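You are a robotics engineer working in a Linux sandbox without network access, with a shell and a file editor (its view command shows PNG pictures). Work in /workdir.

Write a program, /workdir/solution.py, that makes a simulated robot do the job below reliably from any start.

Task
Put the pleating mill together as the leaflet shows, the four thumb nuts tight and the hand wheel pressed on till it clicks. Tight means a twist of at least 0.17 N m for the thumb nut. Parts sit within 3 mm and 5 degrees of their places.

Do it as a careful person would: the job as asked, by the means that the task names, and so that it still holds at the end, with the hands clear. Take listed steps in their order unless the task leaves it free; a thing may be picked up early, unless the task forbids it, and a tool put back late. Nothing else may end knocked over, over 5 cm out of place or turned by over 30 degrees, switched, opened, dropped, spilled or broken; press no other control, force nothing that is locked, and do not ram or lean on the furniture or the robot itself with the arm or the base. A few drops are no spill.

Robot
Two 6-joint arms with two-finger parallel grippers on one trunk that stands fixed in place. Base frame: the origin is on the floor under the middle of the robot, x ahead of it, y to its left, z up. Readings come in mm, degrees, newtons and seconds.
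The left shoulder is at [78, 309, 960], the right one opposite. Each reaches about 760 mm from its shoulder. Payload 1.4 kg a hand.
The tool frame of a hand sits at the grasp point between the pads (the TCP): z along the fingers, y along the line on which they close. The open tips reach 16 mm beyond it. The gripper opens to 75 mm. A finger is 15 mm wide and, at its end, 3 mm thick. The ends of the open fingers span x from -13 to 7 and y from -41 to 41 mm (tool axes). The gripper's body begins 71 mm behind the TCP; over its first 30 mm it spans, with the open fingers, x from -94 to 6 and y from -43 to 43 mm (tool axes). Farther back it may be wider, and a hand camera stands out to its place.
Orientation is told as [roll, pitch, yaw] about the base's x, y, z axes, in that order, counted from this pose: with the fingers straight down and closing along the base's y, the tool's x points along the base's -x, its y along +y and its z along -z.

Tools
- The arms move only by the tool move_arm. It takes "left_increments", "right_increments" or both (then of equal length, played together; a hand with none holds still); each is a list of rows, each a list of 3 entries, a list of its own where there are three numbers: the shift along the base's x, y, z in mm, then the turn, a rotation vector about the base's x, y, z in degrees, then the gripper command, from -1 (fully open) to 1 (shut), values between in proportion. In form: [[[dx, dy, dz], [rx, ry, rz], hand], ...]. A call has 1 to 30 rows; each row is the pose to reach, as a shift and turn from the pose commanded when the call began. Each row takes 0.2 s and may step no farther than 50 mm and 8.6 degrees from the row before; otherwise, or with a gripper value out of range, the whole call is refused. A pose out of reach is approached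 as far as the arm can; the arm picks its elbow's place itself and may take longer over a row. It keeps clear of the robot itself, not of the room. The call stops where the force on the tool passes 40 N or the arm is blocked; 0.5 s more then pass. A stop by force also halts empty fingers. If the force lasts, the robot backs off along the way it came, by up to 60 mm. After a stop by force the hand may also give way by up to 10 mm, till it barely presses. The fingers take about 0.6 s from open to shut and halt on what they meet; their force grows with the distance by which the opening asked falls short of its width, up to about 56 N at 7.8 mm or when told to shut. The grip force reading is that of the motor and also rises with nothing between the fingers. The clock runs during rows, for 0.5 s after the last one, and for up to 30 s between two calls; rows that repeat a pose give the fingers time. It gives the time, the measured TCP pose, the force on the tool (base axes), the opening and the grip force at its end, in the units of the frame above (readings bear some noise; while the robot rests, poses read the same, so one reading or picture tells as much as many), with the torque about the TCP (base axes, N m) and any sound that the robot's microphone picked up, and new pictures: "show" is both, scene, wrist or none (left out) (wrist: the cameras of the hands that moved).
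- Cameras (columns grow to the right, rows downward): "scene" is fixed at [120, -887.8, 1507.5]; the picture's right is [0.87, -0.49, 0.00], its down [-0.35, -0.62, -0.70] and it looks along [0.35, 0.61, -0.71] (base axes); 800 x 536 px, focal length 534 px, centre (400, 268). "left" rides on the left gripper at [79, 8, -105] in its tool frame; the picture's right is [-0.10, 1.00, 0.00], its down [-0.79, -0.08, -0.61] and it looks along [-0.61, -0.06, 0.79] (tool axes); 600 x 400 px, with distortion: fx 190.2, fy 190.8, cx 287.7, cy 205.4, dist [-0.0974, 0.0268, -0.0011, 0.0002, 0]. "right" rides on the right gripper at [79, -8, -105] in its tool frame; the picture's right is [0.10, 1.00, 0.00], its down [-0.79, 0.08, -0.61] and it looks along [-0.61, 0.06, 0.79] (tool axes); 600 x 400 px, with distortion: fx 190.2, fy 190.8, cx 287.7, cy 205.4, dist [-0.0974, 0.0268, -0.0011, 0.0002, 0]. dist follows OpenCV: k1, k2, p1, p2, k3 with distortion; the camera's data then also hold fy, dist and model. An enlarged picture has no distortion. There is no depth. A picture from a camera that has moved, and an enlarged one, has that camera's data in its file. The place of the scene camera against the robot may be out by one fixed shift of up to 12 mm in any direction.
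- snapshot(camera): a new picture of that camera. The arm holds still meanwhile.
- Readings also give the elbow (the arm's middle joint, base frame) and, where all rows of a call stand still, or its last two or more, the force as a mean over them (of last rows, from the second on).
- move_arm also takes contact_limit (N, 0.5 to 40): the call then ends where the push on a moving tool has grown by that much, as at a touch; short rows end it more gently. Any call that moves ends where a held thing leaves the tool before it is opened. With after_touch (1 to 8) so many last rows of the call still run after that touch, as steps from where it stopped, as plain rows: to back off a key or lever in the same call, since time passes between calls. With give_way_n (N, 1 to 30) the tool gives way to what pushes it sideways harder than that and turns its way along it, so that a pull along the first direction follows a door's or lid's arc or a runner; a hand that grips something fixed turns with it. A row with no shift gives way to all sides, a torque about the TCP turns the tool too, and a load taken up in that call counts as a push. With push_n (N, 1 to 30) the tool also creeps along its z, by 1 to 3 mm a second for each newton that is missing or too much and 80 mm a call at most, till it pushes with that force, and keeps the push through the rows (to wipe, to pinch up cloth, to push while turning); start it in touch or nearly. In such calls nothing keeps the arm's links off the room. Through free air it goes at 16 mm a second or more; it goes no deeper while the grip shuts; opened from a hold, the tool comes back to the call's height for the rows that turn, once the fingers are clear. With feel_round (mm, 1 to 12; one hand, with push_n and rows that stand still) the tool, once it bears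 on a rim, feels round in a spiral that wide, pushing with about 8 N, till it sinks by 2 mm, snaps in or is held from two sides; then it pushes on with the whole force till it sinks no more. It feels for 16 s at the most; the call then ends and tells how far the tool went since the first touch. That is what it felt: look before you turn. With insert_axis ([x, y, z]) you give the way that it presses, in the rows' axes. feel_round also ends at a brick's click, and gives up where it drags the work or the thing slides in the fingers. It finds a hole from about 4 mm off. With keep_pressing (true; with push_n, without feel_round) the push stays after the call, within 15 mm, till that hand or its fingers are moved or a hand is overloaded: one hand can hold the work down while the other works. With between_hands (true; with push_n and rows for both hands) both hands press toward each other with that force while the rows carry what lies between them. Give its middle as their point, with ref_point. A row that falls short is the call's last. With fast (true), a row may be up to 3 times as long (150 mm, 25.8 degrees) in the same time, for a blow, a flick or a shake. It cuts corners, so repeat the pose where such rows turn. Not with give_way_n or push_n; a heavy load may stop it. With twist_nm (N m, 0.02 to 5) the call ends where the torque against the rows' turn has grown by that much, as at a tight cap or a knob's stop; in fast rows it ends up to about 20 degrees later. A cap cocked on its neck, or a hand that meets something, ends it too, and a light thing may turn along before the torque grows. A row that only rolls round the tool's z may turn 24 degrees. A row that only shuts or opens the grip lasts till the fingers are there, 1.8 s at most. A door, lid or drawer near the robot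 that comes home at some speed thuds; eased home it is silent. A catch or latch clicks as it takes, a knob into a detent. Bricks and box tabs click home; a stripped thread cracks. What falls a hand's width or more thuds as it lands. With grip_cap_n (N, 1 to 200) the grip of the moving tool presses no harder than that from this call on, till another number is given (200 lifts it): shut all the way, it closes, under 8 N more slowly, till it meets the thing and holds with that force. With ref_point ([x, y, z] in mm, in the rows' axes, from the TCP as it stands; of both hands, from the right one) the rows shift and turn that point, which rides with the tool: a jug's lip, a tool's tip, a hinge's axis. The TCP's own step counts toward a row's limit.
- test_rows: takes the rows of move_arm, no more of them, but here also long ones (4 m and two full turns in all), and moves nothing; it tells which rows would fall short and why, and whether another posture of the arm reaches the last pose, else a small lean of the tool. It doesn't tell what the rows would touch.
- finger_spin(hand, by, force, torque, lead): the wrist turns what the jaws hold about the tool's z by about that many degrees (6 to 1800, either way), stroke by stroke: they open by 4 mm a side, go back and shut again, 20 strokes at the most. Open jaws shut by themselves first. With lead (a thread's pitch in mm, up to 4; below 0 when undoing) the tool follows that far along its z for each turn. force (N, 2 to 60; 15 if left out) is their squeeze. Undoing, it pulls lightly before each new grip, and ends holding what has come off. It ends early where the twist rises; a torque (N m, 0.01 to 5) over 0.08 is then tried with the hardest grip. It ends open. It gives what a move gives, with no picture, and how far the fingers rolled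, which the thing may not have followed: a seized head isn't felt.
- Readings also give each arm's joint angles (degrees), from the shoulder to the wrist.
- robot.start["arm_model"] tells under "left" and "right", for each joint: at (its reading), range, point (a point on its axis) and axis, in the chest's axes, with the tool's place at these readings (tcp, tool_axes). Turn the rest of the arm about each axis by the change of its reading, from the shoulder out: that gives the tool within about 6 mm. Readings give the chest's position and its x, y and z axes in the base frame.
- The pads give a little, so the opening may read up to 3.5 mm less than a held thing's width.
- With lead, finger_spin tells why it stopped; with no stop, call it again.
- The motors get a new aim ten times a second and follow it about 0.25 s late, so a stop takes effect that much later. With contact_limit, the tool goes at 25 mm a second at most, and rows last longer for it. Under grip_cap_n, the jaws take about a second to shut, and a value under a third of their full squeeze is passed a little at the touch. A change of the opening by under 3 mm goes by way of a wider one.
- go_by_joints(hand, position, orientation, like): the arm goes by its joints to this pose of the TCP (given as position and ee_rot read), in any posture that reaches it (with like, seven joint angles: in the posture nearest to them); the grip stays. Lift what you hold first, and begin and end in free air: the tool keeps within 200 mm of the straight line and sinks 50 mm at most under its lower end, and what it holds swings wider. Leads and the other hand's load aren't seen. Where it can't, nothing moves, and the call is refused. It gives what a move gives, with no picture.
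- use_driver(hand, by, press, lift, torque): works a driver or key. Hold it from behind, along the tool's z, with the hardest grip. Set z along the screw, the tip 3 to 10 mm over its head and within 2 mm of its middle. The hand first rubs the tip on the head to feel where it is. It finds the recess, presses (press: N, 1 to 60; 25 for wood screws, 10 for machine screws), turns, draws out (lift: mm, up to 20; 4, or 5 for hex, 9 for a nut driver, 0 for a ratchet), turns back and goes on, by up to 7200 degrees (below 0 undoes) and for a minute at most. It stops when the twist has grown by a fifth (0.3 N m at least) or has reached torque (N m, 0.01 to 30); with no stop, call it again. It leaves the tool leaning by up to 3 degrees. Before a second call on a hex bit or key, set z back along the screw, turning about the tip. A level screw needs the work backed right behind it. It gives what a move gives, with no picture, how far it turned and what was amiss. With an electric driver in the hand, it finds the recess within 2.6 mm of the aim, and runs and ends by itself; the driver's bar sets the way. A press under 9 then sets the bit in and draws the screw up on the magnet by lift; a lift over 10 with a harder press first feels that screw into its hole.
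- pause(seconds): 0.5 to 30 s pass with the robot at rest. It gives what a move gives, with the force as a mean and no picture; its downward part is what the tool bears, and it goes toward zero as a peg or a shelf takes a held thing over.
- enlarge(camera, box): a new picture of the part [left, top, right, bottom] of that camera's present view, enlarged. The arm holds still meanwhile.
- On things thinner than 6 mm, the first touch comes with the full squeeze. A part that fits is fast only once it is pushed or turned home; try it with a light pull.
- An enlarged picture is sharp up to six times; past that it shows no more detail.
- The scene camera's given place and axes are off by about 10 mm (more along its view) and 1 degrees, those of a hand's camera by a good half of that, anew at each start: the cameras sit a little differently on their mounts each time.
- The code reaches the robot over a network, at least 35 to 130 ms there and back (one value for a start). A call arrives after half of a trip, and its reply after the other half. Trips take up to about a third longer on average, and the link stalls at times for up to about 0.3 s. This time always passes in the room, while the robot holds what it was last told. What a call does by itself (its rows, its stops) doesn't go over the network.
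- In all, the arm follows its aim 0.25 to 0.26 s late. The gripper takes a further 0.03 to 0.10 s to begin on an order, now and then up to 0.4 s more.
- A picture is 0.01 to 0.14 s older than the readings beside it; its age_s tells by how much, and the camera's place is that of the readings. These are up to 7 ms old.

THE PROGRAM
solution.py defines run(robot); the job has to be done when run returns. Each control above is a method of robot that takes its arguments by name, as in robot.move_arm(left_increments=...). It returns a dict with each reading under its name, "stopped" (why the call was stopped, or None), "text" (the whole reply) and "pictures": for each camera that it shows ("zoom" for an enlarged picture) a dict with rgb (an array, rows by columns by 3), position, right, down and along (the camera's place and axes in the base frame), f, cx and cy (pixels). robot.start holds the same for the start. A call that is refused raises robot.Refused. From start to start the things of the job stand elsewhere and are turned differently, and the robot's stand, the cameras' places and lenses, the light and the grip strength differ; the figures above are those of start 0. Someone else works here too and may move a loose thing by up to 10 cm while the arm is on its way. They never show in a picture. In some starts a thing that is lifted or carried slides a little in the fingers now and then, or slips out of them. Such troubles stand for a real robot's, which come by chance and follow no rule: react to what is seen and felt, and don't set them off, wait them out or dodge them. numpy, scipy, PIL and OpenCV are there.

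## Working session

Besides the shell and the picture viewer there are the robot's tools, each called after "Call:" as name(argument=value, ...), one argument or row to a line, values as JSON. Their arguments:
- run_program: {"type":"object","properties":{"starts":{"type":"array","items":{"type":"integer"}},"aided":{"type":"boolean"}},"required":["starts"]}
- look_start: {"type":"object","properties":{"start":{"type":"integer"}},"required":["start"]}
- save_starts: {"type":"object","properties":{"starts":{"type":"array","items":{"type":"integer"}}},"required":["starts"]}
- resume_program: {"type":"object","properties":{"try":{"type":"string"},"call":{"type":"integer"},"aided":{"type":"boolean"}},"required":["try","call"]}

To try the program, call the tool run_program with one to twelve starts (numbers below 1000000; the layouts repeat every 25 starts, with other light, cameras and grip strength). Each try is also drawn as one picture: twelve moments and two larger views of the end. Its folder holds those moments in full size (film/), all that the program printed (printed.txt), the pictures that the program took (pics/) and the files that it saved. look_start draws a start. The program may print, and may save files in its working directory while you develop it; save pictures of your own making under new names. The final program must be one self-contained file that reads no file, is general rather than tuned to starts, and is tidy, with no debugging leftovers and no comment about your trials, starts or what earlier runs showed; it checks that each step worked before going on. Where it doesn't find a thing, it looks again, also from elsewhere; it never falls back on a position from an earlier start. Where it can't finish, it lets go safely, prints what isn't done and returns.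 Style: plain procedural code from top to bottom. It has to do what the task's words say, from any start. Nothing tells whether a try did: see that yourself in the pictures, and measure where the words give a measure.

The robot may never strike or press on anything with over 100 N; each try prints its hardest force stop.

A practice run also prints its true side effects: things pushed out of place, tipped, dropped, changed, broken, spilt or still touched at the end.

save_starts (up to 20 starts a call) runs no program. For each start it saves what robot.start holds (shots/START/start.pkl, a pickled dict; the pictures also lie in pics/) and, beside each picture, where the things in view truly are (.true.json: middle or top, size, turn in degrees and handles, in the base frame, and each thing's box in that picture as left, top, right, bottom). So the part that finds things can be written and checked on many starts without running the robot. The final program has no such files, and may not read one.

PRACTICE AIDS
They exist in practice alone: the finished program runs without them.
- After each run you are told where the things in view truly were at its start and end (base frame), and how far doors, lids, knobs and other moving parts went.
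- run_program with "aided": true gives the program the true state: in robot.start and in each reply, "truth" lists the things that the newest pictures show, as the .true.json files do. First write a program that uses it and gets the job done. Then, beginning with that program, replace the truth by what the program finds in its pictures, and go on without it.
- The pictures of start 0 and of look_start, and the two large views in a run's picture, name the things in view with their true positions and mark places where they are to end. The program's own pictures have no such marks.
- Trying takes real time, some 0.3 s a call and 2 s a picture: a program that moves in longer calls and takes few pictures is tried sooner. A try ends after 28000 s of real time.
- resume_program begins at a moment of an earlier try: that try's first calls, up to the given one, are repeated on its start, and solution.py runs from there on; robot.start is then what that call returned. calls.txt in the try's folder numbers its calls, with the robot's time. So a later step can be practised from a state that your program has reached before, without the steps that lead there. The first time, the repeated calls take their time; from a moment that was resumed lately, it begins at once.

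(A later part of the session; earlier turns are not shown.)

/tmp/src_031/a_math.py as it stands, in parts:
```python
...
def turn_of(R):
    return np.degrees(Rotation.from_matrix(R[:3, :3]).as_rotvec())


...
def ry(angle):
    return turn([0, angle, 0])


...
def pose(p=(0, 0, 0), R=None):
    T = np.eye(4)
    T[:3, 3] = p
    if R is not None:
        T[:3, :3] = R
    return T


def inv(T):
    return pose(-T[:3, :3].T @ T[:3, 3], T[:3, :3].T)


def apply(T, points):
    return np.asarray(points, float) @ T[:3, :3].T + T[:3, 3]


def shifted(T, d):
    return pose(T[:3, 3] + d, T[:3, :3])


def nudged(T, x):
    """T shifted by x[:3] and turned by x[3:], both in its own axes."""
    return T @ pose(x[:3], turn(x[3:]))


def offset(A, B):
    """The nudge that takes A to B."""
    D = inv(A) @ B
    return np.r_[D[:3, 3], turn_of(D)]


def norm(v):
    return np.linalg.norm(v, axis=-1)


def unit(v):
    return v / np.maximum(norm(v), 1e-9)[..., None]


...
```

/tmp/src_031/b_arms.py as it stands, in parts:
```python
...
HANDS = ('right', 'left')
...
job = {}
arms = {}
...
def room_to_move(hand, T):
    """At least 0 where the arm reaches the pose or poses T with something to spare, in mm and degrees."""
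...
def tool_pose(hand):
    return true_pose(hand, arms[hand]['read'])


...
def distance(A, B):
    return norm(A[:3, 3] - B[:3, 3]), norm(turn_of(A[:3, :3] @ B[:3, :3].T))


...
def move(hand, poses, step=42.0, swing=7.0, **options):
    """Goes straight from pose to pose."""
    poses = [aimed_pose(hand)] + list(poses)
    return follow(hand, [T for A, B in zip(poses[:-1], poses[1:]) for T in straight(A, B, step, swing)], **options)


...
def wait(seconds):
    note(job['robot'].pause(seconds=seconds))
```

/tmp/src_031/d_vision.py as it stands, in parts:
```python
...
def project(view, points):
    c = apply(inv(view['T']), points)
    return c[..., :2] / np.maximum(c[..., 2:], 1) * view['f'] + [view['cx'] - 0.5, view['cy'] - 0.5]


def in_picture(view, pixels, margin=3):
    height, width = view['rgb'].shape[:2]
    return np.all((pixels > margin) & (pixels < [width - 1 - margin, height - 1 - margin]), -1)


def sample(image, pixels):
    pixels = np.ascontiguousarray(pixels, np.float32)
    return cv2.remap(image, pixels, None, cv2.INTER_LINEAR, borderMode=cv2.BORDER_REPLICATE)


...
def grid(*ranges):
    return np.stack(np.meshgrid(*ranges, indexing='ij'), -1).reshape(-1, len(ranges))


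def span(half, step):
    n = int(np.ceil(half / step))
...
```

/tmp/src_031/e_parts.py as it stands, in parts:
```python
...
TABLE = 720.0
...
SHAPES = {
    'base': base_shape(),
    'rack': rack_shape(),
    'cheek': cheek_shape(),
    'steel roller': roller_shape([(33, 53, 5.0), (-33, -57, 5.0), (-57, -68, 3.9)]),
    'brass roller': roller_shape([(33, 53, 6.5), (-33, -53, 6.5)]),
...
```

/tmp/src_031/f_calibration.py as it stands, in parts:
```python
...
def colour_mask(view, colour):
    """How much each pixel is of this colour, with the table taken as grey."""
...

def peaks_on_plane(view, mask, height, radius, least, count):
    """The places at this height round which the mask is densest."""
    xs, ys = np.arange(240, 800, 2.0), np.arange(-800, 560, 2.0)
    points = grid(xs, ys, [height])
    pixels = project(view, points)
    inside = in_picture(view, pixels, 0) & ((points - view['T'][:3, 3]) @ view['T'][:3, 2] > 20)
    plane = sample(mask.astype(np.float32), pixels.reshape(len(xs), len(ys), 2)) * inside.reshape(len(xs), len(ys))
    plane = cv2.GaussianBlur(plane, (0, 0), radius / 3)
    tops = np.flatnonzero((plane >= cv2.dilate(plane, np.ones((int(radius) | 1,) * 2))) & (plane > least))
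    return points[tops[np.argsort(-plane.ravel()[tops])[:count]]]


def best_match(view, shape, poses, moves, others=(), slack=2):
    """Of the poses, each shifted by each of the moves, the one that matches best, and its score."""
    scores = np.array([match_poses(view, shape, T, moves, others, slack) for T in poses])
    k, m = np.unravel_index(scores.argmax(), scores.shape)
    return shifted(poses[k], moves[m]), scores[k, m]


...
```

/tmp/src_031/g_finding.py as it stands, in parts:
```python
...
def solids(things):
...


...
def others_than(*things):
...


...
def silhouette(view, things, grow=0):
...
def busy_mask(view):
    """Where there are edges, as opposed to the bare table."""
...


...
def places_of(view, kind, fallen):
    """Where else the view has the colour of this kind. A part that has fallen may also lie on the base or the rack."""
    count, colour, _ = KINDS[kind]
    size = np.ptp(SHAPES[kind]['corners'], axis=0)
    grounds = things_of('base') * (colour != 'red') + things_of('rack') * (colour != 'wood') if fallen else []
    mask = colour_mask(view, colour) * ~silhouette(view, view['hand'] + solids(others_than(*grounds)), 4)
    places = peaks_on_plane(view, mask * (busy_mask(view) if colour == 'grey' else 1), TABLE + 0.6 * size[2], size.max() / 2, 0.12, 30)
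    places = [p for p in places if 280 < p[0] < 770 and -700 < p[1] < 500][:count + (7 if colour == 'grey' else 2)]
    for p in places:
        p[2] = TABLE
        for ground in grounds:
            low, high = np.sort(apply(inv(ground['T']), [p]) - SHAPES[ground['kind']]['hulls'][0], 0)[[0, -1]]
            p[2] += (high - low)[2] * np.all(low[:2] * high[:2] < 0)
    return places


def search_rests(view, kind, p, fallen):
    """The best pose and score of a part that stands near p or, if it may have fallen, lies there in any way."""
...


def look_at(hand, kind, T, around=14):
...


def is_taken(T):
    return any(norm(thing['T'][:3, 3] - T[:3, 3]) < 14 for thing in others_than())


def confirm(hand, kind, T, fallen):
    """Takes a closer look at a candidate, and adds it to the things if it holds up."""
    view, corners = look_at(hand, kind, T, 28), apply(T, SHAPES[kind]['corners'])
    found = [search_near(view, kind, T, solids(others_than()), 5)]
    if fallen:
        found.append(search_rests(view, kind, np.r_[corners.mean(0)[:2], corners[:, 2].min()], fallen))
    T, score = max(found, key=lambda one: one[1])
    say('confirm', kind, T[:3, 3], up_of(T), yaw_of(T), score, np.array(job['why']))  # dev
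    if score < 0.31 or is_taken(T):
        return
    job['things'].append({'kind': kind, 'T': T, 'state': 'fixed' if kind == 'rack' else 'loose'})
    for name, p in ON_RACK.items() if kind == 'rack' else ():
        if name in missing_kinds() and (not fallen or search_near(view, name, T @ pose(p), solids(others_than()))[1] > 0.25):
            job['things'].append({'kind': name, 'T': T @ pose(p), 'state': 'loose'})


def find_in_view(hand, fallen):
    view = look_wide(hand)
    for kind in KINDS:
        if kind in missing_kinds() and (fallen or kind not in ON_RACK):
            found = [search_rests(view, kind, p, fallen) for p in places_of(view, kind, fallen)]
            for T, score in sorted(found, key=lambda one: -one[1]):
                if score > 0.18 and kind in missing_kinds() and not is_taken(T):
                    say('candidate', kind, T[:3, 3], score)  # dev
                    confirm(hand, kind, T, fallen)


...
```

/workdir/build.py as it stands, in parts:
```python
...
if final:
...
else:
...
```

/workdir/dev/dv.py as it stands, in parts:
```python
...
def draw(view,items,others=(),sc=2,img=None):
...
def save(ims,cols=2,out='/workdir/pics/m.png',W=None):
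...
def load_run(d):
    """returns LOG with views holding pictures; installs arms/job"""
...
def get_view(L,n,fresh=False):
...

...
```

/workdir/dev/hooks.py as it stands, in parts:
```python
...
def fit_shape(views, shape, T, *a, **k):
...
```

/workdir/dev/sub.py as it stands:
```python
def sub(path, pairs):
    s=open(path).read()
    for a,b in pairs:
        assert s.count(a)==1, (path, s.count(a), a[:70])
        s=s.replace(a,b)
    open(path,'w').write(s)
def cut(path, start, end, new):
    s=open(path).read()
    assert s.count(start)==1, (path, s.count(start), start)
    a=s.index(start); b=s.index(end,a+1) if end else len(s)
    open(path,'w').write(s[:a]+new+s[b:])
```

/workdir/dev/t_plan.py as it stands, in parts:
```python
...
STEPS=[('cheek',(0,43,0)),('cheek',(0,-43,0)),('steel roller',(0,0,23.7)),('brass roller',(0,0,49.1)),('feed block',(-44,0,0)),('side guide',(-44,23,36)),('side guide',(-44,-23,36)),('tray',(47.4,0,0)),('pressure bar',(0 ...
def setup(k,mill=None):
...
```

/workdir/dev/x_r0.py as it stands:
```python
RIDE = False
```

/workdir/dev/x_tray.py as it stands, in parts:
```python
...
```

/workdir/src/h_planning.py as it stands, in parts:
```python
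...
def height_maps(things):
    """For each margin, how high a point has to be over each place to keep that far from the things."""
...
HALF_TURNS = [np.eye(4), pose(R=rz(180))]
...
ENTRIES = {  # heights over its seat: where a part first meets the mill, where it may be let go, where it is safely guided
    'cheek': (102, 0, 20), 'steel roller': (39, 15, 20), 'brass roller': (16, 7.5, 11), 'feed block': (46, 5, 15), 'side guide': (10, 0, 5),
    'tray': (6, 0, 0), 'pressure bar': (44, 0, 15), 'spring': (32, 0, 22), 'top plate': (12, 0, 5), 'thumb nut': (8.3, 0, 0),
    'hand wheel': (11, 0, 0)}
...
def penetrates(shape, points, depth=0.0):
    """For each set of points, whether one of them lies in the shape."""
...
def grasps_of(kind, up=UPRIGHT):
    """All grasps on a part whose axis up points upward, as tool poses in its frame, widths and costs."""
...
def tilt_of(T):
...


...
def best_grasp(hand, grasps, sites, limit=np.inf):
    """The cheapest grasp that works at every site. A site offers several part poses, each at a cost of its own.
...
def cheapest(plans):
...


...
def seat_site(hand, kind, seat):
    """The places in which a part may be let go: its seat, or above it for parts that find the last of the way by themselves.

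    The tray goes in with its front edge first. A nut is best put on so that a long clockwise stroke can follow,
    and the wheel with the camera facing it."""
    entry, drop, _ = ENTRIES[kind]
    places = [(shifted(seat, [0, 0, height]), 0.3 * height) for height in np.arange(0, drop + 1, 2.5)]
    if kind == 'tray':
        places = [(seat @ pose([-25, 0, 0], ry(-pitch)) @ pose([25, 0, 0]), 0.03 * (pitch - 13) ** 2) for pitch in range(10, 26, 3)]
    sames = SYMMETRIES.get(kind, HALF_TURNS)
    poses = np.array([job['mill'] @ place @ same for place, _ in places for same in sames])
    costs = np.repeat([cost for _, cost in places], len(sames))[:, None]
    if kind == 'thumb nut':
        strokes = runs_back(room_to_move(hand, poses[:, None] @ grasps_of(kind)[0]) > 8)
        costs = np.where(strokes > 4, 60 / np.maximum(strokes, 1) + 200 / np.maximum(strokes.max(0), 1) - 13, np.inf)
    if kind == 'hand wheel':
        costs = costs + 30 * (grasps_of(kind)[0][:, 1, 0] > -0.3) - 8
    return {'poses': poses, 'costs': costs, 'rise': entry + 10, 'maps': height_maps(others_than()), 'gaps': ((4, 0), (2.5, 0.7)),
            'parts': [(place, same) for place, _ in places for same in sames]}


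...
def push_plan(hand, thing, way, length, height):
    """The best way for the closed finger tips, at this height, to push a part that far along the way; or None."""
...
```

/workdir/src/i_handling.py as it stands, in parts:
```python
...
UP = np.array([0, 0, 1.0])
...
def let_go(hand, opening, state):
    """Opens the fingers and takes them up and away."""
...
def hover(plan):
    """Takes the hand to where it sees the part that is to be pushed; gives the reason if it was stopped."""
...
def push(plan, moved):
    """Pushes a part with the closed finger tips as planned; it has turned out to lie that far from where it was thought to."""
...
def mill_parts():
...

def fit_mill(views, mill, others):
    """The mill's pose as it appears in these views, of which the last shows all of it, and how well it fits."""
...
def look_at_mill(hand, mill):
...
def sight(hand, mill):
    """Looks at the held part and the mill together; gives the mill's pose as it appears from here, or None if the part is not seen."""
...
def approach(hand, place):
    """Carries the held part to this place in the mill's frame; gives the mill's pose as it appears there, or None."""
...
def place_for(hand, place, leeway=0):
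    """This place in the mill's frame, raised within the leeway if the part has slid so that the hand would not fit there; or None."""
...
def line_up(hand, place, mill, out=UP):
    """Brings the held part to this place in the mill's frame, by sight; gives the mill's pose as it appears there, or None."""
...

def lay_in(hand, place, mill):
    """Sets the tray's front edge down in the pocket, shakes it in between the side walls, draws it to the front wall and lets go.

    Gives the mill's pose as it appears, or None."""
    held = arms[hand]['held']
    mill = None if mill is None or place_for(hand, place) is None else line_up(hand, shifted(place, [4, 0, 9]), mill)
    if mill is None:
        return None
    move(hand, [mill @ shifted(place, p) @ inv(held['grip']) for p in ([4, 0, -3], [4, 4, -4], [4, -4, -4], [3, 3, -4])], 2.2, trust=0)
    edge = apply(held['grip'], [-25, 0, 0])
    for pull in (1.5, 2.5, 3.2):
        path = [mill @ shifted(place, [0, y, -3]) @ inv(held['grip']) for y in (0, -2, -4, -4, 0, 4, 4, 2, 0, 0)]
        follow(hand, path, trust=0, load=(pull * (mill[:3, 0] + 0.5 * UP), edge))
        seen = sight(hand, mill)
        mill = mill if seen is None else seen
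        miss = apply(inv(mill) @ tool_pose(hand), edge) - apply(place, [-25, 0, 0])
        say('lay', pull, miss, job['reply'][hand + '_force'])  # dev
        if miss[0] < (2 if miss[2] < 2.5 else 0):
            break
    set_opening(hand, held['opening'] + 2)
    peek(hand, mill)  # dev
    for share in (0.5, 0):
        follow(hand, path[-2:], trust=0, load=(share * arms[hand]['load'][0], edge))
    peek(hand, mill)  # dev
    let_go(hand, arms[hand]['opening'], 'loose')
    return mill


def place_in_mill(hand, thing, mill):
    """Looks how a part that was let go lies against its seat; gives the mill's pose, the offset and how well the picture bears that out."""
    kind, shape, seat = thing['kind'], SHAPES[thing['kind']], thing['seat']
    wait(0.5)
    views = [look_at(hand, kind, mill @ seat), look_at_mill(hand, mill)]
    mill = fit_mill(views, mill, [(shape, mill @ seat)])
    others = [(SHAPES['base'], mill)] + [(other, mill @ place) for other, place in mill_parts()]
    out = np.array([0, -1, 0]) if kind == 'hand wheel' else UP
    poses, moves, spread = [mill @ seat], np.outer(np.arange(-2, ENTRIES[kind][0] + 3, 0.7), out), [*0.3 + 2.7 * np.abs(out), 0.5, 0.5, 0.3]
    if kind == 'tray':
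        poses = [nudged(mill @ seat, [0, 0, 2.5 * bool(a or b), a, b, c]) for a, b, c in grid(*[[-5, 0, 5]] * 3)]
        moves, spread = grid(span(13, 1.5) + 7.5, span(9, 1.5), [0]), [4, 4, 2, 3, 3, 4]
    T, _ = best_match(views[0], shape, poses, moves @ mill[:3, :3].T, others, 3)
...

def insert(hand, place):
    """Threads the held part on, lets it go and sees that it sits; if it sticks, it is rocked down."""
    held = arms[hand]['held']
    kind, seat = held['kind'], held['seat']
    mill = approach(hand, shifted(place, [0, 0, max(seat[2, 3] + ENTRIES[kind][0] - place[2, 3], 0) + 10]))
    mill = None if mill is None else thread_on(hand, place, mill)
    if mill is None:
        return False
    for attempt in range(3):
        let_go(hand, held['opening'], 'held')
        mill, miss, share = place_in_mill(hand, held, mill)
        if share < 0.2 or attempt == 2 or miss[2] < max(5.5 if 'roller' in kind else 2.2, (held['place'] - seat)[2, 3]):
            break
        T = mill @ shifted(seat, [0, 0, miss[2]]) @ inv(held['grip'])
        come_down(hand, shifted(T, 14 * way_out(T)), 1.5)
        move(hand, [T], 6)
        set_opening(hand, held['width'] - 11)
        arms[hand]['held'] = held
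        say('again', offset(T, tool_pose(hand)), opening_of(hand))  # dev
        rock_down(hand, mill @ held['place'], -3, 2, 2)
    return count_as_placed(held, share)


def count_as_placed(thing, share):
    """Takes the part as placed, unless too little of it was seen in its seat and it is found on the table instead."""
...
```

```bash
cd /workdir && cat > /tmp/a.py <<'E'
exec(open('/workdir/dev/dv.py').read())
def say(*a): pass
L=load_run('runs/033_start136'); ims=[]
for n in (16,40,42):
    v=get_view(L,n-1); job['things']=v['things']
    mask = colour_mask(v,'grey') * ~silhouette(v, v['hand'] + solids(others_than()), 4)*busy_mask(v)
    im=cv2.resize(np.dstack([255*mask]*3).astype('u1'),None,fx=2,fy=2)
    t=time.time(); P=places_of(v,'cheek',False); S=[search_rests(v,'cheek',p,False)[1] for p in P]; print(n,[p[:2].round().tolist() for p in P],np.array(S),time.time()-t)
    for p in peaks_on_plane(v, mask, TABLE + 35, 35, 0.12, 30): cv2.circle(im,tuple((project(v,p)*2).astype(int)),8,(255,0,0),-1)
    cv2.circle(im,tuple((project(v,np.array([710,178,TABLE+35.]))*2).astype(int)),8,(0,255,0),-1)
    ims+= [draw(v,[]), im]
save(ims,2,W=(600,400))
E
python /tmp/a.py; grep -n "GREYS =" src/*.py
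```

```text
16 [[756.0, 88.0], [756.0, -12.0], [762.0, -136.0], [514.0, -242.0], [568.0, 36.0], [536.0, -342.0], [462.0, -8.0]] [0.1  0.07 0.1  0.07 0.49 0.06 0.12] 2.0353901386260986
40 [[760.0, 130.0], [762.0, -116.0], [540.0, -24.0], [702.0, 310.0], [718.0, 472.0], [574.0, 378.0]] [0.18 0.12 0.14 0.11 0.09 0.04] 1.8201813697814941
42 [[742.0, 162.0], [760.0, 0.0]] [0.13 0.13] 0.7902102470397949
src/f_calibration.py:70:GREYS = {'black': (-1, 0.56), 'grey': (0.45, 9), 'white': (1.1, 9)}
```

View /workdir/pics/m.png

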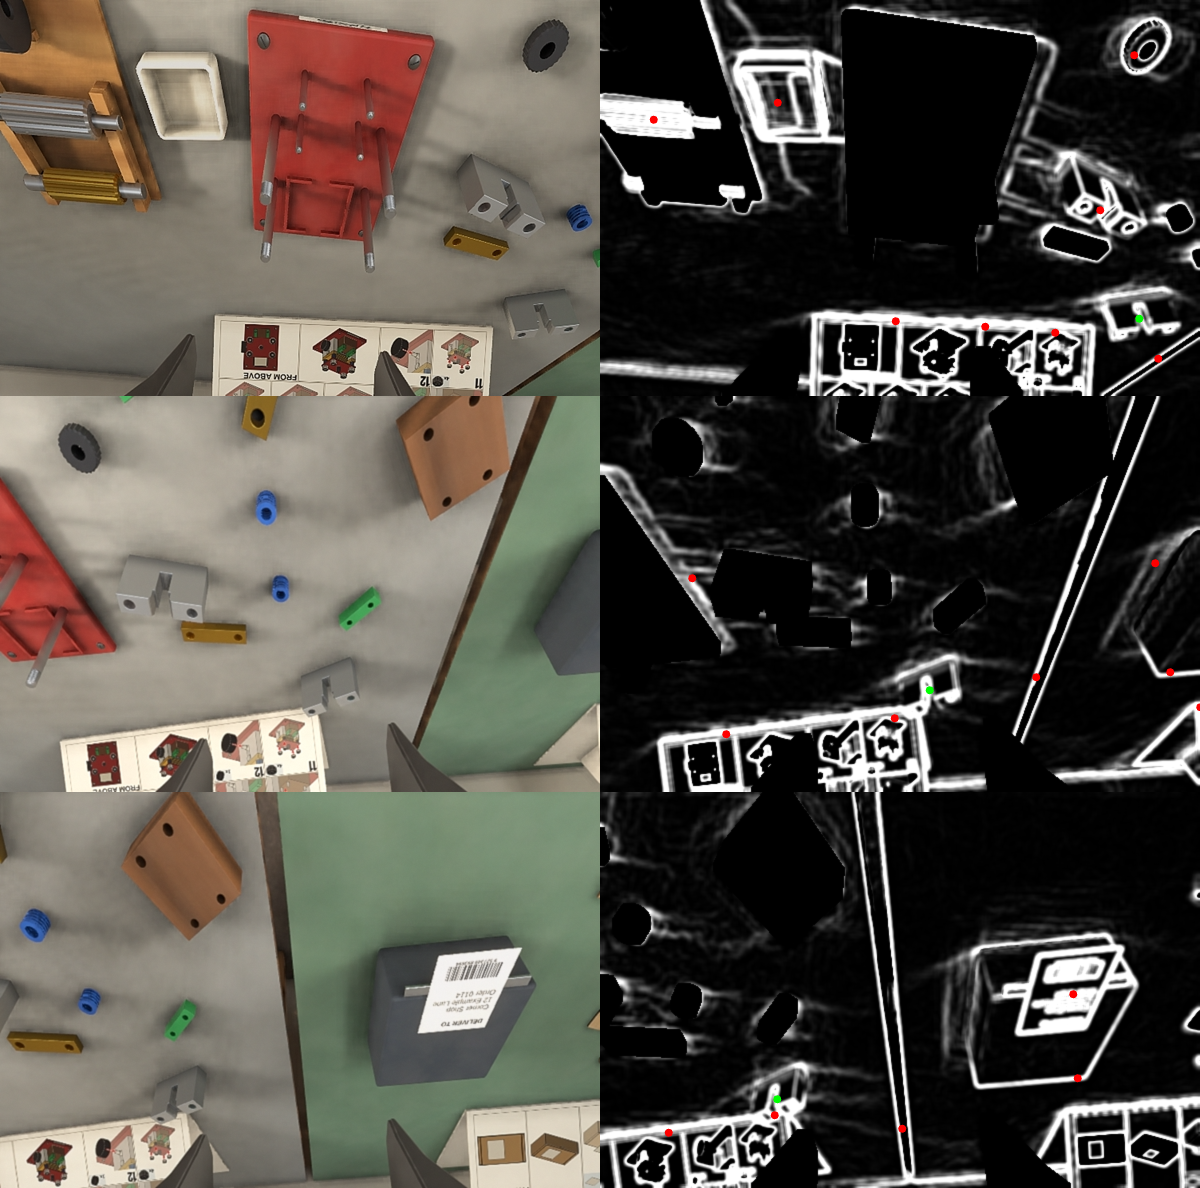

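```bash
cd /workdir && ls dev; grep -n "peaks_on_plane" src/*.py; cat > /tmp/e.py <<'E'
exec(open('dev/sub.py').read())
cut('src/f_calibration.py', 'def peaks_on_plane', 'def best_match', '''def peaks_on_plane(view, mask, height, radius, least, count):
    """The places at this height round which the mask is densest, and after them others that cover the rest of it."""
    xs, ys = np.arange(280, 765, 2.0), np.arange(-700, 500, 2.0)
    points, places = grid(xs, ys, [height]), []
    pixels = project(view, points)
    inside = in_picture(view, pixels, 0) & ((points - view['T'][:3, 3]) @ view['T'][:3, 2] > 20)
    plane = sample(mask.astype(np.float32), pixels.reshape(len(xs), len(ys), 2)) * inside.reshape(len(xs), len(ys))
    plane = cv2.GaussianBlur(plane, (0, 0), radius / 3, borderType=cv2.BORDER_CONSTANT)
    merit = ((plane > least) * (plane + (plane >= cv2.dilate(plane, np.ones((int(radius) | 1,) * 2))))).ravel()
    while len(places) < count and merit.any():
        places.append(points[merit.argmax()])
        merit[norm(points - places[-1]) < 0.8 * radius] = 0
    return np.reshape(places, (-1, 3))


''')
sub('src/g_finding.py', [('''    places = peaks_on_plane(view, mask * (busy_mask(view) if colour == 'grey' else 1), TABLE + 0.6 * size[2], size.max() / 2, 0.12, 30)
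    places = [p for p in places if 280 < p[0] < 770 and -700 < p[1] < 500][:count + (7 if colour == 'grey' else 2)]
''', '''    mask, count = (mask * busy_mask(view), 24) if colour == 'grey' else (mask, count + 2)
    places = peaks_on_plane(view, mask, TABLE + 0.6 * size[2], size.max() / 2, 0.12, count)
''')])
E
python /tmp/e.py; grep -n "def red_places" -A 22 src/f_calibration.py; python /tmp/a.py
```

```text
base0.py
basefit.pkl
basefit2.pkl
dv.py
fitbase.py
geo1.py
geo2.py
geo3.py
geo4.py
geo5.py
hooks.py
kin0.py
kin5.pkl
kinfit.py
kinfit2.py
lib0.py
meas0.py
mont.py
mounts.pkl
plot.py
show.py
sub.py
survey.pkl
t_a.py
t_base.py
t_calls.py
t_depth.py
t_det.py
t_edge.py
t_fingers.py
t_kin3.py
t_kin4.py
t_kin5.py
t_kin6.py
t_lay.py
t_plan.py
t_pocket.py
t_push.py
t_rake.py
t_slip.py
t_stiff.py
t_stiff2.py
t_stiff3.py
t_stroke.py
t_sup.py
t_tray.py
t_traygap.py
t_will.py
trk.py
true_mill.pkl
x_a.py
x_b.py
x_c.py
x_calib.py
x_k.py
x_load.py
x_r0.py
x_r1.py
x_raw.py
x_repeat.py
x_settle.py
x_tray.py
x_w.py
src/f_calibration.py:79:def peaks_on_plane(view, mask, height, radius, least, count):
src/f_calibration.py:137:    return list(peaks_on_plane(view, colour_mask(view, 'red'), BASE_TOP, 60, 0.3, 3))
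src/g_finding.py:126:    places = peaks_on_plane(view, mask * (busy_mask(view) if colour == 'grey' else 1), TABLE + 0.6 * size[2], size.max() / 2, 0.12, 30)
139:def red_places(view):
140-    return list(peaks_on_plane(view, colour_mask(view, 'red'), BASE_TOP, 60, 0.3, 3))
141-
142-
143-def calibrate():
144-    """The errors of both arms and the mill's place that best explain all sightings of the base."""
145-    hands = [hand for hand in HANDS if any(sighting[0] == hand for sighting in job['sightings'])]
146-    spread = np.concatenate([[200, 200, 50]] + [ERROR_SPREAD for _ in hands])
147-    place = [*job['mill'][:2, 3], yaw_of(job['mill'])]
148-    prior = np.concatenate([place] + [USUAL_ERRORS + np.r_[np.zeros(10), arms[hand]['mount error'], 0, 0, 0] for hand in hands])
149-
150-    def misses(x):
151-        mill, rows = pose([x[0], x[1], BASE_TOP], rz(x[2])), []
152-        for hand, errors in zip(hands, x[3:].reshape(-1, 19)):
153-            mount, shift = camera_mount(hand, errors), shift_of(hand, errors)
154-            rows += [offset(mill, shifted(chain(hand, bent(hand, q, errors))[0], shift) @ mount @ seen) / np.repeat([0.6, 0.14], 3)
155-                     for by, q, seen in job['sightings'] if by == hand]
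156-        return np.r_[np.ravel(rows), (x - prior) / spread]
157-
158-    start = np.concatenate([place] + [arms[hand]['errors'] for hand in hands])
159-    result = least_squares(misses, start, x_scale=spread, loss='soft_l1', f_scale=2.5, ftol=1e-4, max_nfev=15)
160-    job['mill'] = pose([result.x[0], result.x[1], BASE_TOP], rz(result.x[2]))
161-    for hand, errors in zip(hands, result.x[3:].reshape(-1, 19)):
16 [[742.0, 68.0], [514.0, -242.0], [682.0, 134.0], [752.0, -124.0], [568.0, 36.0], [536.0, -342.0], [462.0, -8.0], [740.0, 96.0], [744.0, 40.0], [746.0, 12.0], [748.0, -16.0], [736.0, 124.0], [750.0, -44.0], [730.0, 172.0], [718.0, 146.0], [750.0, -72.0], [708.0, 118.0], [726.0, 200.0], [748.0, 150.0], [752.0, -152.0], [694.0, 162.0], [716.0, 80.0], [502.0, -216.0], [534.0, -262.0]] [0.15 0.07 0.14 0.1  0.49 0.06 0.12 0.13 0.15 0.14 0.15 0.14 0.12 0.45 0.21 0.13 0.15 0.45 0.08 0.18 0.44 0.13 0.12 0.12] 8.270015001296997
40 [[740.0, 150.0], [746.0, 34.0], [540.0, -24.0], [698.0, 310.0], [716.0, 466.0], [574.0, 378.0], [724.0, 174.0], [744.0, 122.0], [744.0, 94.0], [746.0, 62.0], [748.0, 6.0], [696.0, 174.0], [750.0, -22.0], [750.0, -50.0], [712.0, 148.0], [752.0, -78.0], [712.0, 200.0], [752.0, -106.0], [752.0, 176.0], [668.0, 176.0], [752.0, -134.0], [684.0, 200.0], [684.0, 148.0], [716.0, 120.0]] [0.14 0.1  0.14 0.12 0.09 0.04 0.39 0.15 0.11 0.09 0.1  0.39 0.12 0.17 0.11 0.18 0.39 0.04 0.08 0.1  0.12 0.39 0.11 0.13] 8.510400533676147
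42 [[734.0, 168.0], [586.0, 474.0], [710.0, 332.0], [714.0, 450.0], [740.0, 140.0], [714.0, 188.0], [744.0, 112.0], [744.0, 84.0], [706.0, 160.0], [746.0, 56.0], [742.0, 196.0], [748.0, 28.0], [750.0, 0.0], [762.0, 158.0], [750.0, -28.0], [752.0, -56.0], [686.0, 186.0], [614.0, 476.0], [698.0, 212.0], [712.0, 132.0], [558.0, 474.0], [586.0, 446.0], [670.0, 210.0], [752.0, -84.0]] [0.36 0.13 0.09 0.12 0.12 0.36 0.16 0.11 0.36 0.13 0.11 0.12 0.12 0.18 0.13 0.12 0.36 0.19 0.15 0.15 0.12 0.12 0.11 0.08] 7.8064985275268555
```

```bash
cd /workdir && cat > /tmp/e.py <<'E'
exec(open('dev/sub.py').read())
sub('src/g_finding.py', [('''def is_taken(T):
    return any(norm(thing['T'][:3, 3] - T[:3, 3]) < 14 for thing in others_than())
''', '''def is_taken(kind, T):
    """Whether a thing is known to be at this place, or one of the same kind would overlap with it."""
    points = apply(T, SHAPES[kind]['edges'][None, :, :3])
    return any(norm(thing['T'][:3, 3] - T[:3, 3]) < 14 or thing['kind'] == kind and penetrates(SHAPES[kind], apply(inv(thing['T']), points), 3)[0]
               for thing in others_than())
'''), ("if score < 0.31 or is_taken(T):", "if score < 0.31 or is_taken(kind, T):"), ("and not is_taken(T):", "and not is_taken(kind, T):")])
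sub('src/h_planning.py', [('''        places = [(seat @ pose([-25, 0, 0], ry(-pitch)) @ pose([25, 0, 0]), 0.03 * (pitch - 13) ** 2) for pitch in range(10, 26, 3)]
''', '''        places = [(seat @ pose([back - 25, 0, 0], ry(-pitch)) @ pose([25, 0, 0]), 0.02 * (pitch - 14) ** 2 + 0.1 * back)
                  for back in (6, 10) for pitch in range(11, 29, 3)]
'''), ("    The tray goes in with its front edge first. A nut", "    The tray is set down short of its place, front edge first. A nut")])
cut('src/i_handling.py', 'def lay_in', 'def insert', '''def lay_in(hand, place, mill):
    """Sets the tray's front edge down in the pocket, rubs it in between the side walls and lets go. Gives the mill's pose as it appears, or None."""
    held, edge, path = arms[hand]['held'], pose([-25, 0, 0]), [0]
    mill = None if mill is None or place_for(hand, place) is None else line_up(hand, shifted(place, [0, 0, 9]), mill)
    if mill is None:
        return None
    for aside in (4, 6, 9, 0):
        move(hand, [mill @ shifted(place, [0, y, -3]) @ inv(held['grip']) for y in path], 2.2, trust=0)
        seen = sight(hand, mill)
        mill = mill if seen is None else seen
        miss = (inv(mill) @ tool_pose(hand) @ held['grip'] @ edge - place @ edge)[:3, 3]
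        say('lay', path, miss, offset(mill @ place, tool_pose(hand) @ held['grip'])[3:], (place @ edge)[0, 3])  # dev
        if miss[2] < 1.7:
            break
        path = [-np.copysign(aside, miss[1]), 0]
    let_go(hand, held['opening'] + 2, 'loose')
    return mill


def place_in_mill(hand, thing, mill):
    """Looks how a part that was let go lies against its seat; gives the mill's pose, the offset and how well the picture bears that out."""
    kind, shape, seat = thing['kind'], SHAPES[thing['kind']], thing['seat']
    wait(0.5)
    views = [look_at(hand, kind, mill @ seat), look_at_mill(hand, mill)]
    mill = fit_mill(views, mill, [(shape, mill @ seat)])
    others = [(SHAPES['base'], mill)] + [(other, mill @ place) for other, place in mill_parts()]
    if kind == 'tray':
        moves, spread = grid(span(13, 1.5) + 7.5, span(9, 1.5), [0]) @ mill[:3, :3].T, [4, 4, 2, 3, 3, 4]
        groups = [[nudged(mill @ seat, [0, 0, 2.5 * bool(a or b), a, b, c]) for c in (-5, 0, 5)] for a, b in grid([-5, 0, 5], [-6, 0, 6])]
        starts = [mill @ seat] + [best_match(views[0], shape, poses, moves, others, 3)[0] for poses in groups]
    else:
        out = np.array([0, -1, 0]) if kind == 'hand wheel' else UP
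        moves, spread = np.outer(np.arange(-2, ENTRIES[kind][0] + 3, 0.7), mill[:3, :3] @ out), [*0.3 + 2.7 * np.abs(out), 0.5, 0.5, 0.3]
        starts = [best_match(views[0], shape, [mill @ seat], moves, others, 3)[0]]
    T, share, count = max((fit_shape(views[:1], shape, T, spread, others, (6, 5, 4, 3, 2, 2)) for T in starts), key=lambda fit: fit[1])
    say('SITS', kind, offset(mill @ seat, T), share, count)  # dev
    return mill, offset(mill @ seat, T), share


def homing_plan(hand, tray, miss):
    """How to push the tray, which lies that far off its seat, forward and off a side wall on which it leans; or None."""
    ahead, aside, plans = max(miss[0], 0), miss[1] + 0.5 * miss[3], []
    for more in (0.5, 2, 4):
        way = job['mill'][:3, :3] @ unit(np.array([-ahead - more, -aside, 0]))
        plan = push_plan(hand, tray, way, np.hypot(ahead, miss[1]) + 4, tray['T'][2, 3] + 13)
        plans.append(plan and dict(plan, cost=plan['cost'] + 1.5 * more))
    return cheapest(plans)


def seat_tray(hand, place):
    """Lays the held tray into the back of its pocket and pushes it home with the finger tips, each time that two looks agree on how it lies."""
    tray, plan = arms[hand]['held'], None
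    mill = lay_in(hand, place, approach(hand, shifted(place, [0, 0, 15])))
    for attempt in range(20 * (mill is not None)):
        mill, miss, share = place_in_mill(hand, tray, mill)
        if share < 0.2 or norm(miss[:2]) < 2.8 and miss[2] < 1.7 and norm(miss[3:]) < 3.5:
            return count_as_placed(tray, share)
        found = nudged(tray['seat'], miss)
        if plan and distance(job['mill'] @ found, tray['T'])[0] < 2.5:
            push(plan, (mill @ found - tray['T'])[:3, 3])
            plan = None
            continue
        tray['T'] = job['mill'] @ found
        plan = homing_plan(hand, tray, miss)
        if plan is None or hover(plan):
            break
    return False


''')
E
python /tmp/e.py; cat dev/t_plan.py; cat dev/t_push.py; grep -n "def peek" -A6 dev/hooks.py
```

```text
exec(open('dev/dv.py').read())
import json,os
def say(*a): pass
NAME={'die spring':'spring','slotted cheek':'cheek','catch tray':'tray'}
MILL={0:(555.5,-180),1:(505.5,-180),2:(505.5,-180),3:(505.5,-80),4:(505.5,20),5:(505.5,-130),6:(505.5,-80),7:(505.5,-80),8:(505.5,-80),9:(505.5,-80),10:(505.5,-80),11:(555.5,-130)}
NUTS={0:[(671,-104),(726,-379),(362,-248),(399,-163)],1:[(439,-327),(386,-261),(446,-97),(364,-317)]}
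def truth_of(layout):
    T={}
    for c in ['scene','left','right']:
        for t in json.load(open(f'shots/{layout}/pics/000_{c}.true.json'))['things']: T[(t['name'],tuple(t['centre']))]=t
    return list(T.values())
STEPS=[('cheek',(0,43,0)),('cheek',(0,-43,0)),('steel roller',(0,0,23.7)),('brass roller',(0,0,49.1)),('feed block',(-44,0,0)),('side guide',(-44,23,36)),('side guide',(-44,-23,36)),('tray',(47.4,0,0)),('pressure bar',(0,43,58)),('pressure bar',(0,-43,58))]+[('spring',(x,y,70)) for x,y in POSTS]+[('top plate',(0,0,90))]+[('thumb nut',(x,y,94.4)) for x,y in POSTS]+[('hand wheel',(0,-66,23.7))]
def setup(k,mill=None):
    for h in HANDS: arms[h]={'errors':np.zeros(19),'shift':np.zeros(3),'held':None}
    job['mill']=pose([*(mill or MILL[k]),BASE_TOP]); job['things']=[{'kind':'base','T':job['mill'],'state':'fixed'}]
    for t in truth_of(k):
        kind=NAME.get(t['name'],t['name'])
        if kind=='steel roller':
            T=pose([*t['centre'][:2],TABLE],rz(t['yaw']-5))
            job['things']+=[{'kind':'rack','T':T,'state':'fixed'}]+[{'kind':n,'T':T@pose(p),'state':'loose'} for n,p in ON_RACK.items()]
        elif kind not in ON_RACK:
            job['things'].append({'kind':kind,'T':pose([*t['centre'][:2],TABLE],rz(t['yaw']+90)),'state':'loose'})
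    for p in NUTS.get(k,[]): job['things'].append({'kind':'thumb nut','T':pose([*p,TABLE]),'state':'loose'})
    job['table']=table_map()
def show(kind,p,t):
    s=''
    for T,o in zip(p['tools'],p['openings']):
        s+=' | %s tilt%2.0f lean%3.0f yaw%4.0f room%3.0f open%2.0f'%(T[:3,3].round().astype(int),tilt_of(T),np.degrees(np.arcsin(T[2,1])),np.degrees(np.arctan2(-T[0,1],T[1,1])),room_to_move(p['hand'],T),o)
    print('%-12s %s %s c%4.1f w%2.0f g%s'%(kind,'DIR' if 'place' in p else 'rel',p['hand'][0],p['cost'],p['width'],p['grasp'][:3,3].round().astype(int)),s,'%.0fs'%t,flush=True)
if len(sys.argv)>1:
  for k in map(int,sys.argv[1:]):
    setup(k); print('layout',k,MILL[k])
    for kind,p in STEPS:
        if not things_of(kind,'loose'): continue
        for _ in range(3):
            t=time.time(); plan=plan_step(kind,pose(p))
            if plan is None:
                print(kind,'NO PLAN',[(x['T'][:2,3],yaw_of(x['T'])) for x in things_of(kind,'loose')]); things_of(kind,'loose')[0].update(T=job['mill']@pose(p),state='placed'); break
            if os.environ.get('ALL') or kind=='tray' or plan['cost']>22 or plan.get('askew'): show(kind,plan,time.time()-t)
            if kind=='tray' and 'place' in plan: print('   pitch',turn_of(plan['place']))
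            th=plan['thing']
            if 'place' in plan: th.update(T=job['mill']@pose(p),state='placed'); break
            th.update(T=plan['tools'][1]@inv(plan['grasp']),relays=th.get('relays',0)+1)
import sys; A=sys.argv[1:]; sys.argv=sys.argv[:1]
exec(open('dev/t_plan.py').read())
for k in map(int,A):
    setup(k)
    for kind,p in STEPS[:7]: things_of(kind,'loose')[0].update(T=job['mill']@pose(p),state='placed')
    tray=things_of('tray')[0]; seat=pose(STEPS[7][1]); print('layout',k,MILL[k])
    for miss in ([10,-.6,3.2,0,-7,0],[3.4,-1,3.3,0,-7,0],[8,-1.5,5.3,0,0,-1],[2,-3.3,5.7,-5,-5,0],[0,-3,2.6,-5,0,0],[0,3,2.6,5,0,0],[3,3,5,3,-3,0],[-3,0,2.6,0,5,0]):
        miss=np.array(miss,float); tray['T']=job['mill']@nudged(seat,miss)
        way = job['mill'][:3, :3] @ unit(-miss[:3] * [1, 1, 0] - [0.3, 0, 0]); t=time.time()
        for h in HANDS[:2 if k==4 else 1]:
            p=push_plan(h, tray, way, norm(miss[:2]) + 4, tray['T'][2, 3] + 13)
            if p: T=p['tools'][0]; print(miss,h,'c%.1f'%p['cost'],(T[:3,3]+16*T[:3,2]-job['mill'][:3,3]).round(),'tilt %.0f yaw %.0f room %.0f'%(tilt_of(T),np.degrees(np.arctan2(-T[0,1],T[1,1])),room_to_move(h,T)),'%.1fs'%(time.time()-t))
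            else: print(miss,h,None)
21:def peek(hand, mill):
22-    look_at(hand, 'tray', mill @ pose([47.4, 0, 0])); say('peek', apply(inv(mill) @ tool_pose(hand) @ arms[hand]['held']['grip'], [-25, 0, 0]))
23-class _Robot:
24-    def __init__(self, robot):
25-        self._r, self.start, self.Refused = robot, robot.start, robot.Refused
26-    def __getattr__(self, name):
27-        def call(**k):
```

```bash
cd /workdir && sed -i '/^def peek/,+1d' dev/hooks.py && cat > dev/t_whatif.py <<'E'
import sys; A=sys.argv[1:]; sys.argv=sys.argv[:1]
exec(open('dev/t_plan.py').read())
for a in A:
    mill=tuple(map(float,a.split(','))); setup(0,mill); print('mill',mill)
    job['things']=job['things'][:1]; out=[]
    for kind,p in STEPS:
        seat=pose(p); sites={h:seat_site(h,kind,seat) for h in HANDS}
        f=cheapest(best_grasp(h,grasps_of(kind),[sites[h]]) for h in HANDS)
        out.append('%s %s'%(kind[:6],'NONE' if f is None else '%s%.0f/t%.0f/r%.0f'%(f['hand'][0],f['cost'],tilt_of(f['tools'][0]),room_to_move(f['hand'],f['tools'][0]))))
        if kind=='tray' and f:
            pl=sites[f['hand']]['parts'][f['choices'][0]][0]; out[-1]+=' x%.0f p%.0f'%(apply(pl,[-25,0,0])[0]-22.4,turn_of(pl)[1])
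            tray={'kind':'tray','seat':seat,'state':'loose'}
            for miss in ([8,0,3,0,-7,0],[8,3,5,4,-3,0],[0,-3,2.6,-5,0,0],[0,3,2.6,5,0,0]):
                tray['T']=job['mill']@nudged(seat,np.array(miss,float)); q=homing_plan(f['hand'],tray,np.array(miss,float))
                out[-1]+=' [%s]'%('NONE' if q is None else '%.0f %s'%(q['cost'],q['shift'][:2].round()))
        job['things'].append({'kind':kind,'T':job['mill']@seat,'state':'placed','seat':seat})
    print('  '+' | '.join(out),flush=True)
E
(python dev/t_whatif.py 555.5,-180 555.5,-130 505.5,-80 505.5,20 555.5,-80 > /tmp/w1.txt 2>&1 &  python dev/t_whatif.py 555.5,-230 555.5,-30 555.5,120 605.5,-180 455.5,-80 > /tmp/w2.txt 2>&1; wait); cat /tmp/w1.txt /tmp/w2.txt
```

```text
mill (555.5, -180.0)
  cheek r4/t20/r59 | cheek r4/t16/r63 | steel  r9/t22/r77 | brass  r6/t20/r26 | feed b r5/t32/r117 | side g r7/t28/r138 | side g r7/t28/r129 | tray r11/t24/r13 x10 p-14 [3 [-12.   0.]] [4 [-11.  -6.]] [14 [-4.  6.]] [14 [-4. -6.]] | pressu r8/t24/r79 | pressu r8/t24/r62 | spring r5/t28/r50 | spring r5/t24/r54 | spring r5/t4/r22 | spring r4/t0/r37 | top pl r4/t16/r31 | thumb  r15/t36/r36 | thumb  r13/t28/r36 | thumb  r7/t16/r33 | thumb  r5/t4/r33 | hand w r3/t44/r34
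mill (555.5, -130.0)
  cheek r4/t24/r56 | cheek r4/t20/r70 | steel  r9/t22/r86 | brass  r6/t21/r42 | feed b r5/t32/r129 | side g r7/t28/r121 | side g r7/t28/r139 | tray r12/t29/r21 x10 p-17 [7 [-12.   0.]] [7 [-11.  -6.]] [11 [-4.  6.]] [14 [-4. -6.]] | pressu r8/t24/r59 | pressu r8/t24/r51 | spring r6/t28/r38 | spring r5/t24/r44 | spring r5/t20/r44 | spring r4/t0/r28 | top pl r5/t24/r52 | thumb  r18/t40/r40 | thumb  r15/t32/r30 | thumb  r11/t24/r32 | thumb  r6/t16/r34 | hand w r3/t44/r51
mill (505.5, -80.0)
  cheek r4/t20/r58 | cheek r4/t12/r66 | steel  r9/t22/r104 | brass  r6/t20/r49 | feed b r5/t32/r119 | side g r7/t28/r132 | side g r7/t28/r125 | tray r8/t23/r25 x6 p-11 [2 [-12.   0.]] [2 [-11.  -6.]] [8 [-4.  6.]] [8 [-2. -7.]] | pressu r8/t24/r42 | pressu r8/t24/r81 | spring r5/t24/r42 | spring r5/t4/r22 | spring r5/t4/r25 | spring r4/t0/r33 | top pl r4/t12/r33 | thumb  r15/t40/r35 | thumb  r8/t20/r32 | thumb  r7/t16/r33 | thumb  r4/t0/r43 | hand w r3/t44/r69
mill (505.5, 20.0)
  cheek l4/t20/r72 | cheek r4/t24/r65 | steel  r9/t22/r54 | brass  l6/t24/r34 | feed b r5/t32/r105 | side g r7/t28/r69 | side g r7/t28/r101 | tray l11/t28/r21 x6 p-14 [3 [-12.   0.]] [3 [-11.  -6.]] [7 [-2.  7.]] [8 [-4. -6.]] | pressu l8/t24/r55 | pressu r8/t24/r68 | spring l5/t24/r48 | spring r5/t28/r42 | spring l4/t0/r37 | spring r5/t4/r28 | top pl l5/t24/r41 | thumb  l13/t32/r38 | thumb  r16/t32/r30 | thumb  l6/t8/r31 | thumb  r8/t16/r29 | hand w r3/t44/r91
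mill (555.5, -80.0)
  cheek r5/t32/r58 | cheek r4/t20/r54 | steel  r9/t22/r66 | brass  r7/t21/r27 | feed b r5/t32/r132 | side g r7/t28/r96 | side g r7/t28/r120 | tray r16/t29/r7 x10 p-17 [9 [-12.   0.]] [10 [-11.  -6.]] [11 [-4.  6.]] [11 [-2. -7.]] | pressu r8/t24/r40 | pressu r8/t24/r74 | spring r7/t32/r35 | spring r5/t28/r46 | spring r5/t24/r43 | spring r5/t4/r22 | top pl r5/t24/r35 | thumb  r21/t44/r40 | thumb  r16/t32/r37 | thumb  r14/t36/r29 | thumb  r8/t20/r34 | hand w r3/t44/r65
mill (555.5, -230.0)
  cheek r4/t20/r74 | cheek r4/t16/r69 | steel  r9/t22/r65 | brass  r6/t20/r31 | feed b r5/t32/r110 | side g r7/t28/r128 | side g r7/t28/r123 | tray r9/t24/r19 x10 p-14 [2 [-12.   0.]] [3 [-11.  -6.]] [12 [-4.  6.]] [14 [-4. -6.]] | pressu r8/t24/r55 | pressu r8/t24/r68 | spring r5/t24/r47 | spring r5/t20/r41 | spring r4/t0/r31 | spring r4/t0/r32 | top pl r4/t12/r29 | thumb  r14/t36/r39 | thumb  r12/t24/r34 | thumb  r6/t16/r37 | thumb  r5/t4/r35 | hand w r4/t44/r18
mill (555.5, -30.0)
  cheek l5/t32/r49 | cheek r4/t28/r65 | steel  r9/t22/r42 | brass  r8/t23/r31 | feed b r5/t32/r103 | side g r7/t28/r67 | side g r7/t28/r94 | tray NONE | pressu l9/t28/r42 | pressu r8/t24/r53 | spring l8/t36/r41 | spring r6/t28/r32 | spring l5/t28/r46 | spring r5/t20/r42 | top pl r5/t28/r32 | thumb  l23/t44/r37 | thumb  r19/t36/r39 | thumb  l16/t32/r37 | thumb  r12/t28/r38 | hand w r3/t44/r63
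mill (555.5, 120.0)
  cheek l4/t20/r67 | cheek l4/t24/r52 | steel  l9/t22/r82 | brass  l6/t21/r39 | feed b l5/t32/r132 | side g l7/t28/r137 | side g l7/t28/r117 | tray l13/t32/r22 x10 p-17 [8 [-12.   0.]] [7 [-11.  -6.]] [14 [-4.  6.]] [11 [-4. -6.]] | pressu l8/t24/r49 | pressu l8/t24/r55 | spring l5/t24/r41 | spring l6/t28/r34 | spring l4/t4/r29 | spring l5/t20/r42 | top pl l5/t24/r41 | thumb  l15/t32/r30 | thumb  l18/t36/r32 | thumb  l6/t16/r31 | thumb  l11/t24/r37 | hand w r3/t47/r61
mill (605.5, -180.0)
  cheek r5/t32/r58 | cheek r4/t28/r67 | steel  r9/t22/r52 | brass  r8/t23/r29 | feed b r5/t32/r128 | side g r7/t28/r96 | side g r7/t28/r108 | tray NONE | pressu r8/t24/r39 | pressu r8/t24/r54 | spring r8/t36/r42 | spring r7/t32/r41 | spring r5/t24/r38 | spring r5/t20/r39 | top pl r5/t28/r37 | thumb  r22/t48/r40 | thumb  r21/t44/r28 | thumb  r15/t36/r38 | thumb  r13/t28/r38 | hand w r3/t47/r35
mill (455.5, -80.0)
  cheek r4/t12/r69 | cheek r4/t4/r76 | steel  r9/t22/r110 | brass  r6/t20/r88 | feed b r5/t32/r97 | side g r7/t28/r118 | side g r7/t28/r102 | tray r6/t11/r23 x10 p-11 [1 [-12.   0.]] [2 [-11.  -6.]] [1 [-1.  7.]] [2 [-1. -7.]] | pressu r7/t0/r37 | pressu r7/t0/r59 | spring r5/t4/r25 | spring r4/t0/r48 | spring r4/t0/r48 | spring r4/t0/r52 | top pl r4/t4/r42 | thumb  r8/t16/r31 | thumb  r4/t0/r42 | thumb  r4/t0/r30 | thumb  r3/t0/r31 | hand w r3/t44/r72
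```

```bash
cd /workdir && cat > dev/t_whatif2.py <<'E'
import sys; A=sys.argv[1:]; sys.argv=sys.argv[:1]
exec(open('dev/t_plan.py').read())
for a in A:
    mill=tuple(map(float,a.split(','))); setup(0,mill); print('mill',mill)
    job['things']=job['things'][:1]
    for kind,p in STEPS[:7]: job['things'].append({'kind':kind,'T':job['mill']@pose(p),'state':'placed','seat':pose(p)})
    seat=pose(STEPS[7][1]); maps=height_maps(others_than())
    for back in (10,16,22):
        row=[]
        for pitch in (11,17,23,29,35,41):
            place=seat @ pose([back - 25, 0, 0], ry(-pitch)) @ pose([25, 0, 0])
            site={'poses':np.array([job['mill']@place@s for s in HALF_TURNS]),'costs':0,'rise':16,'maps':maps,'gaps':((4,0),(2.5,.7))}
            f=cheapest(best_grasp(h,grasps_of('tray'),[site]) for h in HANDS)
            row.append('  --------------' if f is None else '%s c%2.0f t%2.0f r%2.0f w%2.0f'%(f['hand'][0],f['cost'],tilt_of(f['tools'][0]),room_to_move(f['hand'],f['tools'][0]),f['width']))
        tray={'kind':'tray','seat':seat,'state':'loose'}; miss=np.array([back,0,3,0,-8,0.]); tray['T']=job['mill']@nudged(seat,miss)
        qs=[homing_plan(h,tray,miss) for h in HANDS]
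        print(' back',back,' | '.join(row),' push',[q and round(q['cost']) for q in qs],flush=True)
E
(python dev/t_whatif2.py 555.5,-30 555.5,-80 555.5,20 > /tmp/w1.txt 2>&1 &  python dev/t_whatif2.py 605.5,-180 555.5,-130 555.5,-180 > /tmp/w2.txt 2>&1; wait); cat /tmp/w1.txt /tmp/w2.txt
```

```text
mill (555.5, -30.0)
 back 10   -------------- |   -------------- |   -------------- |   -------------- |   -------------- |   --------------  push [None, None]
 back 16   -------------- |   -------------- |   -------------- |   -------------- |   -------------- |   --------------  push [None, None]
 back 22   -------------- |   -------------- | r c17 t36 r 9 w 3 |   -------------- |   -------------- |   --------------  push [None, None]
mill (555.5, -80.0)
 back 10   -------------- | r c15 t29 r 7 w 3 |   -------------- |   -------------- |   -------------- |   --------------  push [9, None]
 back 16   -------------- | r c17 t32 r 6 w 3 |   -------------- |   -------------- |   -------------- |   --------------  push [None, None]
 back 22   -------------- |   -------------- | r c12 t33 r23 w 3 |   -------------- |   -------------- |   --------------  push [None, None]
mill (555.5, 20.0)
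 back 10   -------------- |   -------------- |   -------------- |   -------------- |   -------------- |   --------------  push [None, None]
 back 16   -------------- |   -------------- |   -------------- |   -------------- |   -------------- |   --------------  push [None, None]
 back 22   -------------- |   -------------- |   -------------- |   -------------- |   -------------- |   --------------  push [None, None]
mill (605.5, -180.0)
 back 10   -------------- |   -------------- |   -------------- |   -------------- |   -------------- |   --------------  push [None, None]
 back 16   -------------- |   -------------- |   -------------- |   -------------- |   -------------- |   --------------  push [None, None]
 back 22   -------------- |   -------------- |   -------------- |   -------------- |   -------------- |   --------------  push [None, None]
mill (555.5, -130.0)
 back 10   -------------- | r c11 t29 r21 w 3 |   -------------- |   -------------- |   -------------- |   --------------  push [6, None]
 back 16   -------------- | r c11 t26 r11 w 3 |   -------------- |   -------------- |   -------------- |   --------------  push [8, None]
 back 22 r c13 t31 r11 w55 | r c13 t29 r 9 w 3 | r c11 t24 r24 w 3 |   -------------- |   -------------- | r c18 t25 r 7 w55  push [10, None]
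mill (555.5, -180.0)
 back 10   -------------- | r c10 t29 r31 w 3 |   -------------- |   -------------- |   -------------- |   --------------  push [3, None]
 back 16 r c15 t27 r15 w55 | r c 8 t26 r22 w 3 | r c13 t27 r16 w55 |   -------------- | r c13 t23 r10 w55 | r c16 t21 r 9 w55  push [4, None]
 back 22 r c10 t31 r25 w55 | r c 9 t26 r16 w 3 | r c10 t27 r17 w55 | r c12 t25 r13 w55 | r c13 t23 r 6 w55 | r c11 t25 r17 w55  push [6, None]
```

```bash
cd /workdir && python build.py dev/x_tray.py dev/x_r0.py && python -c "import ast;ast.parse(open('solution.py').read())"
```

```text
2397 lines
```

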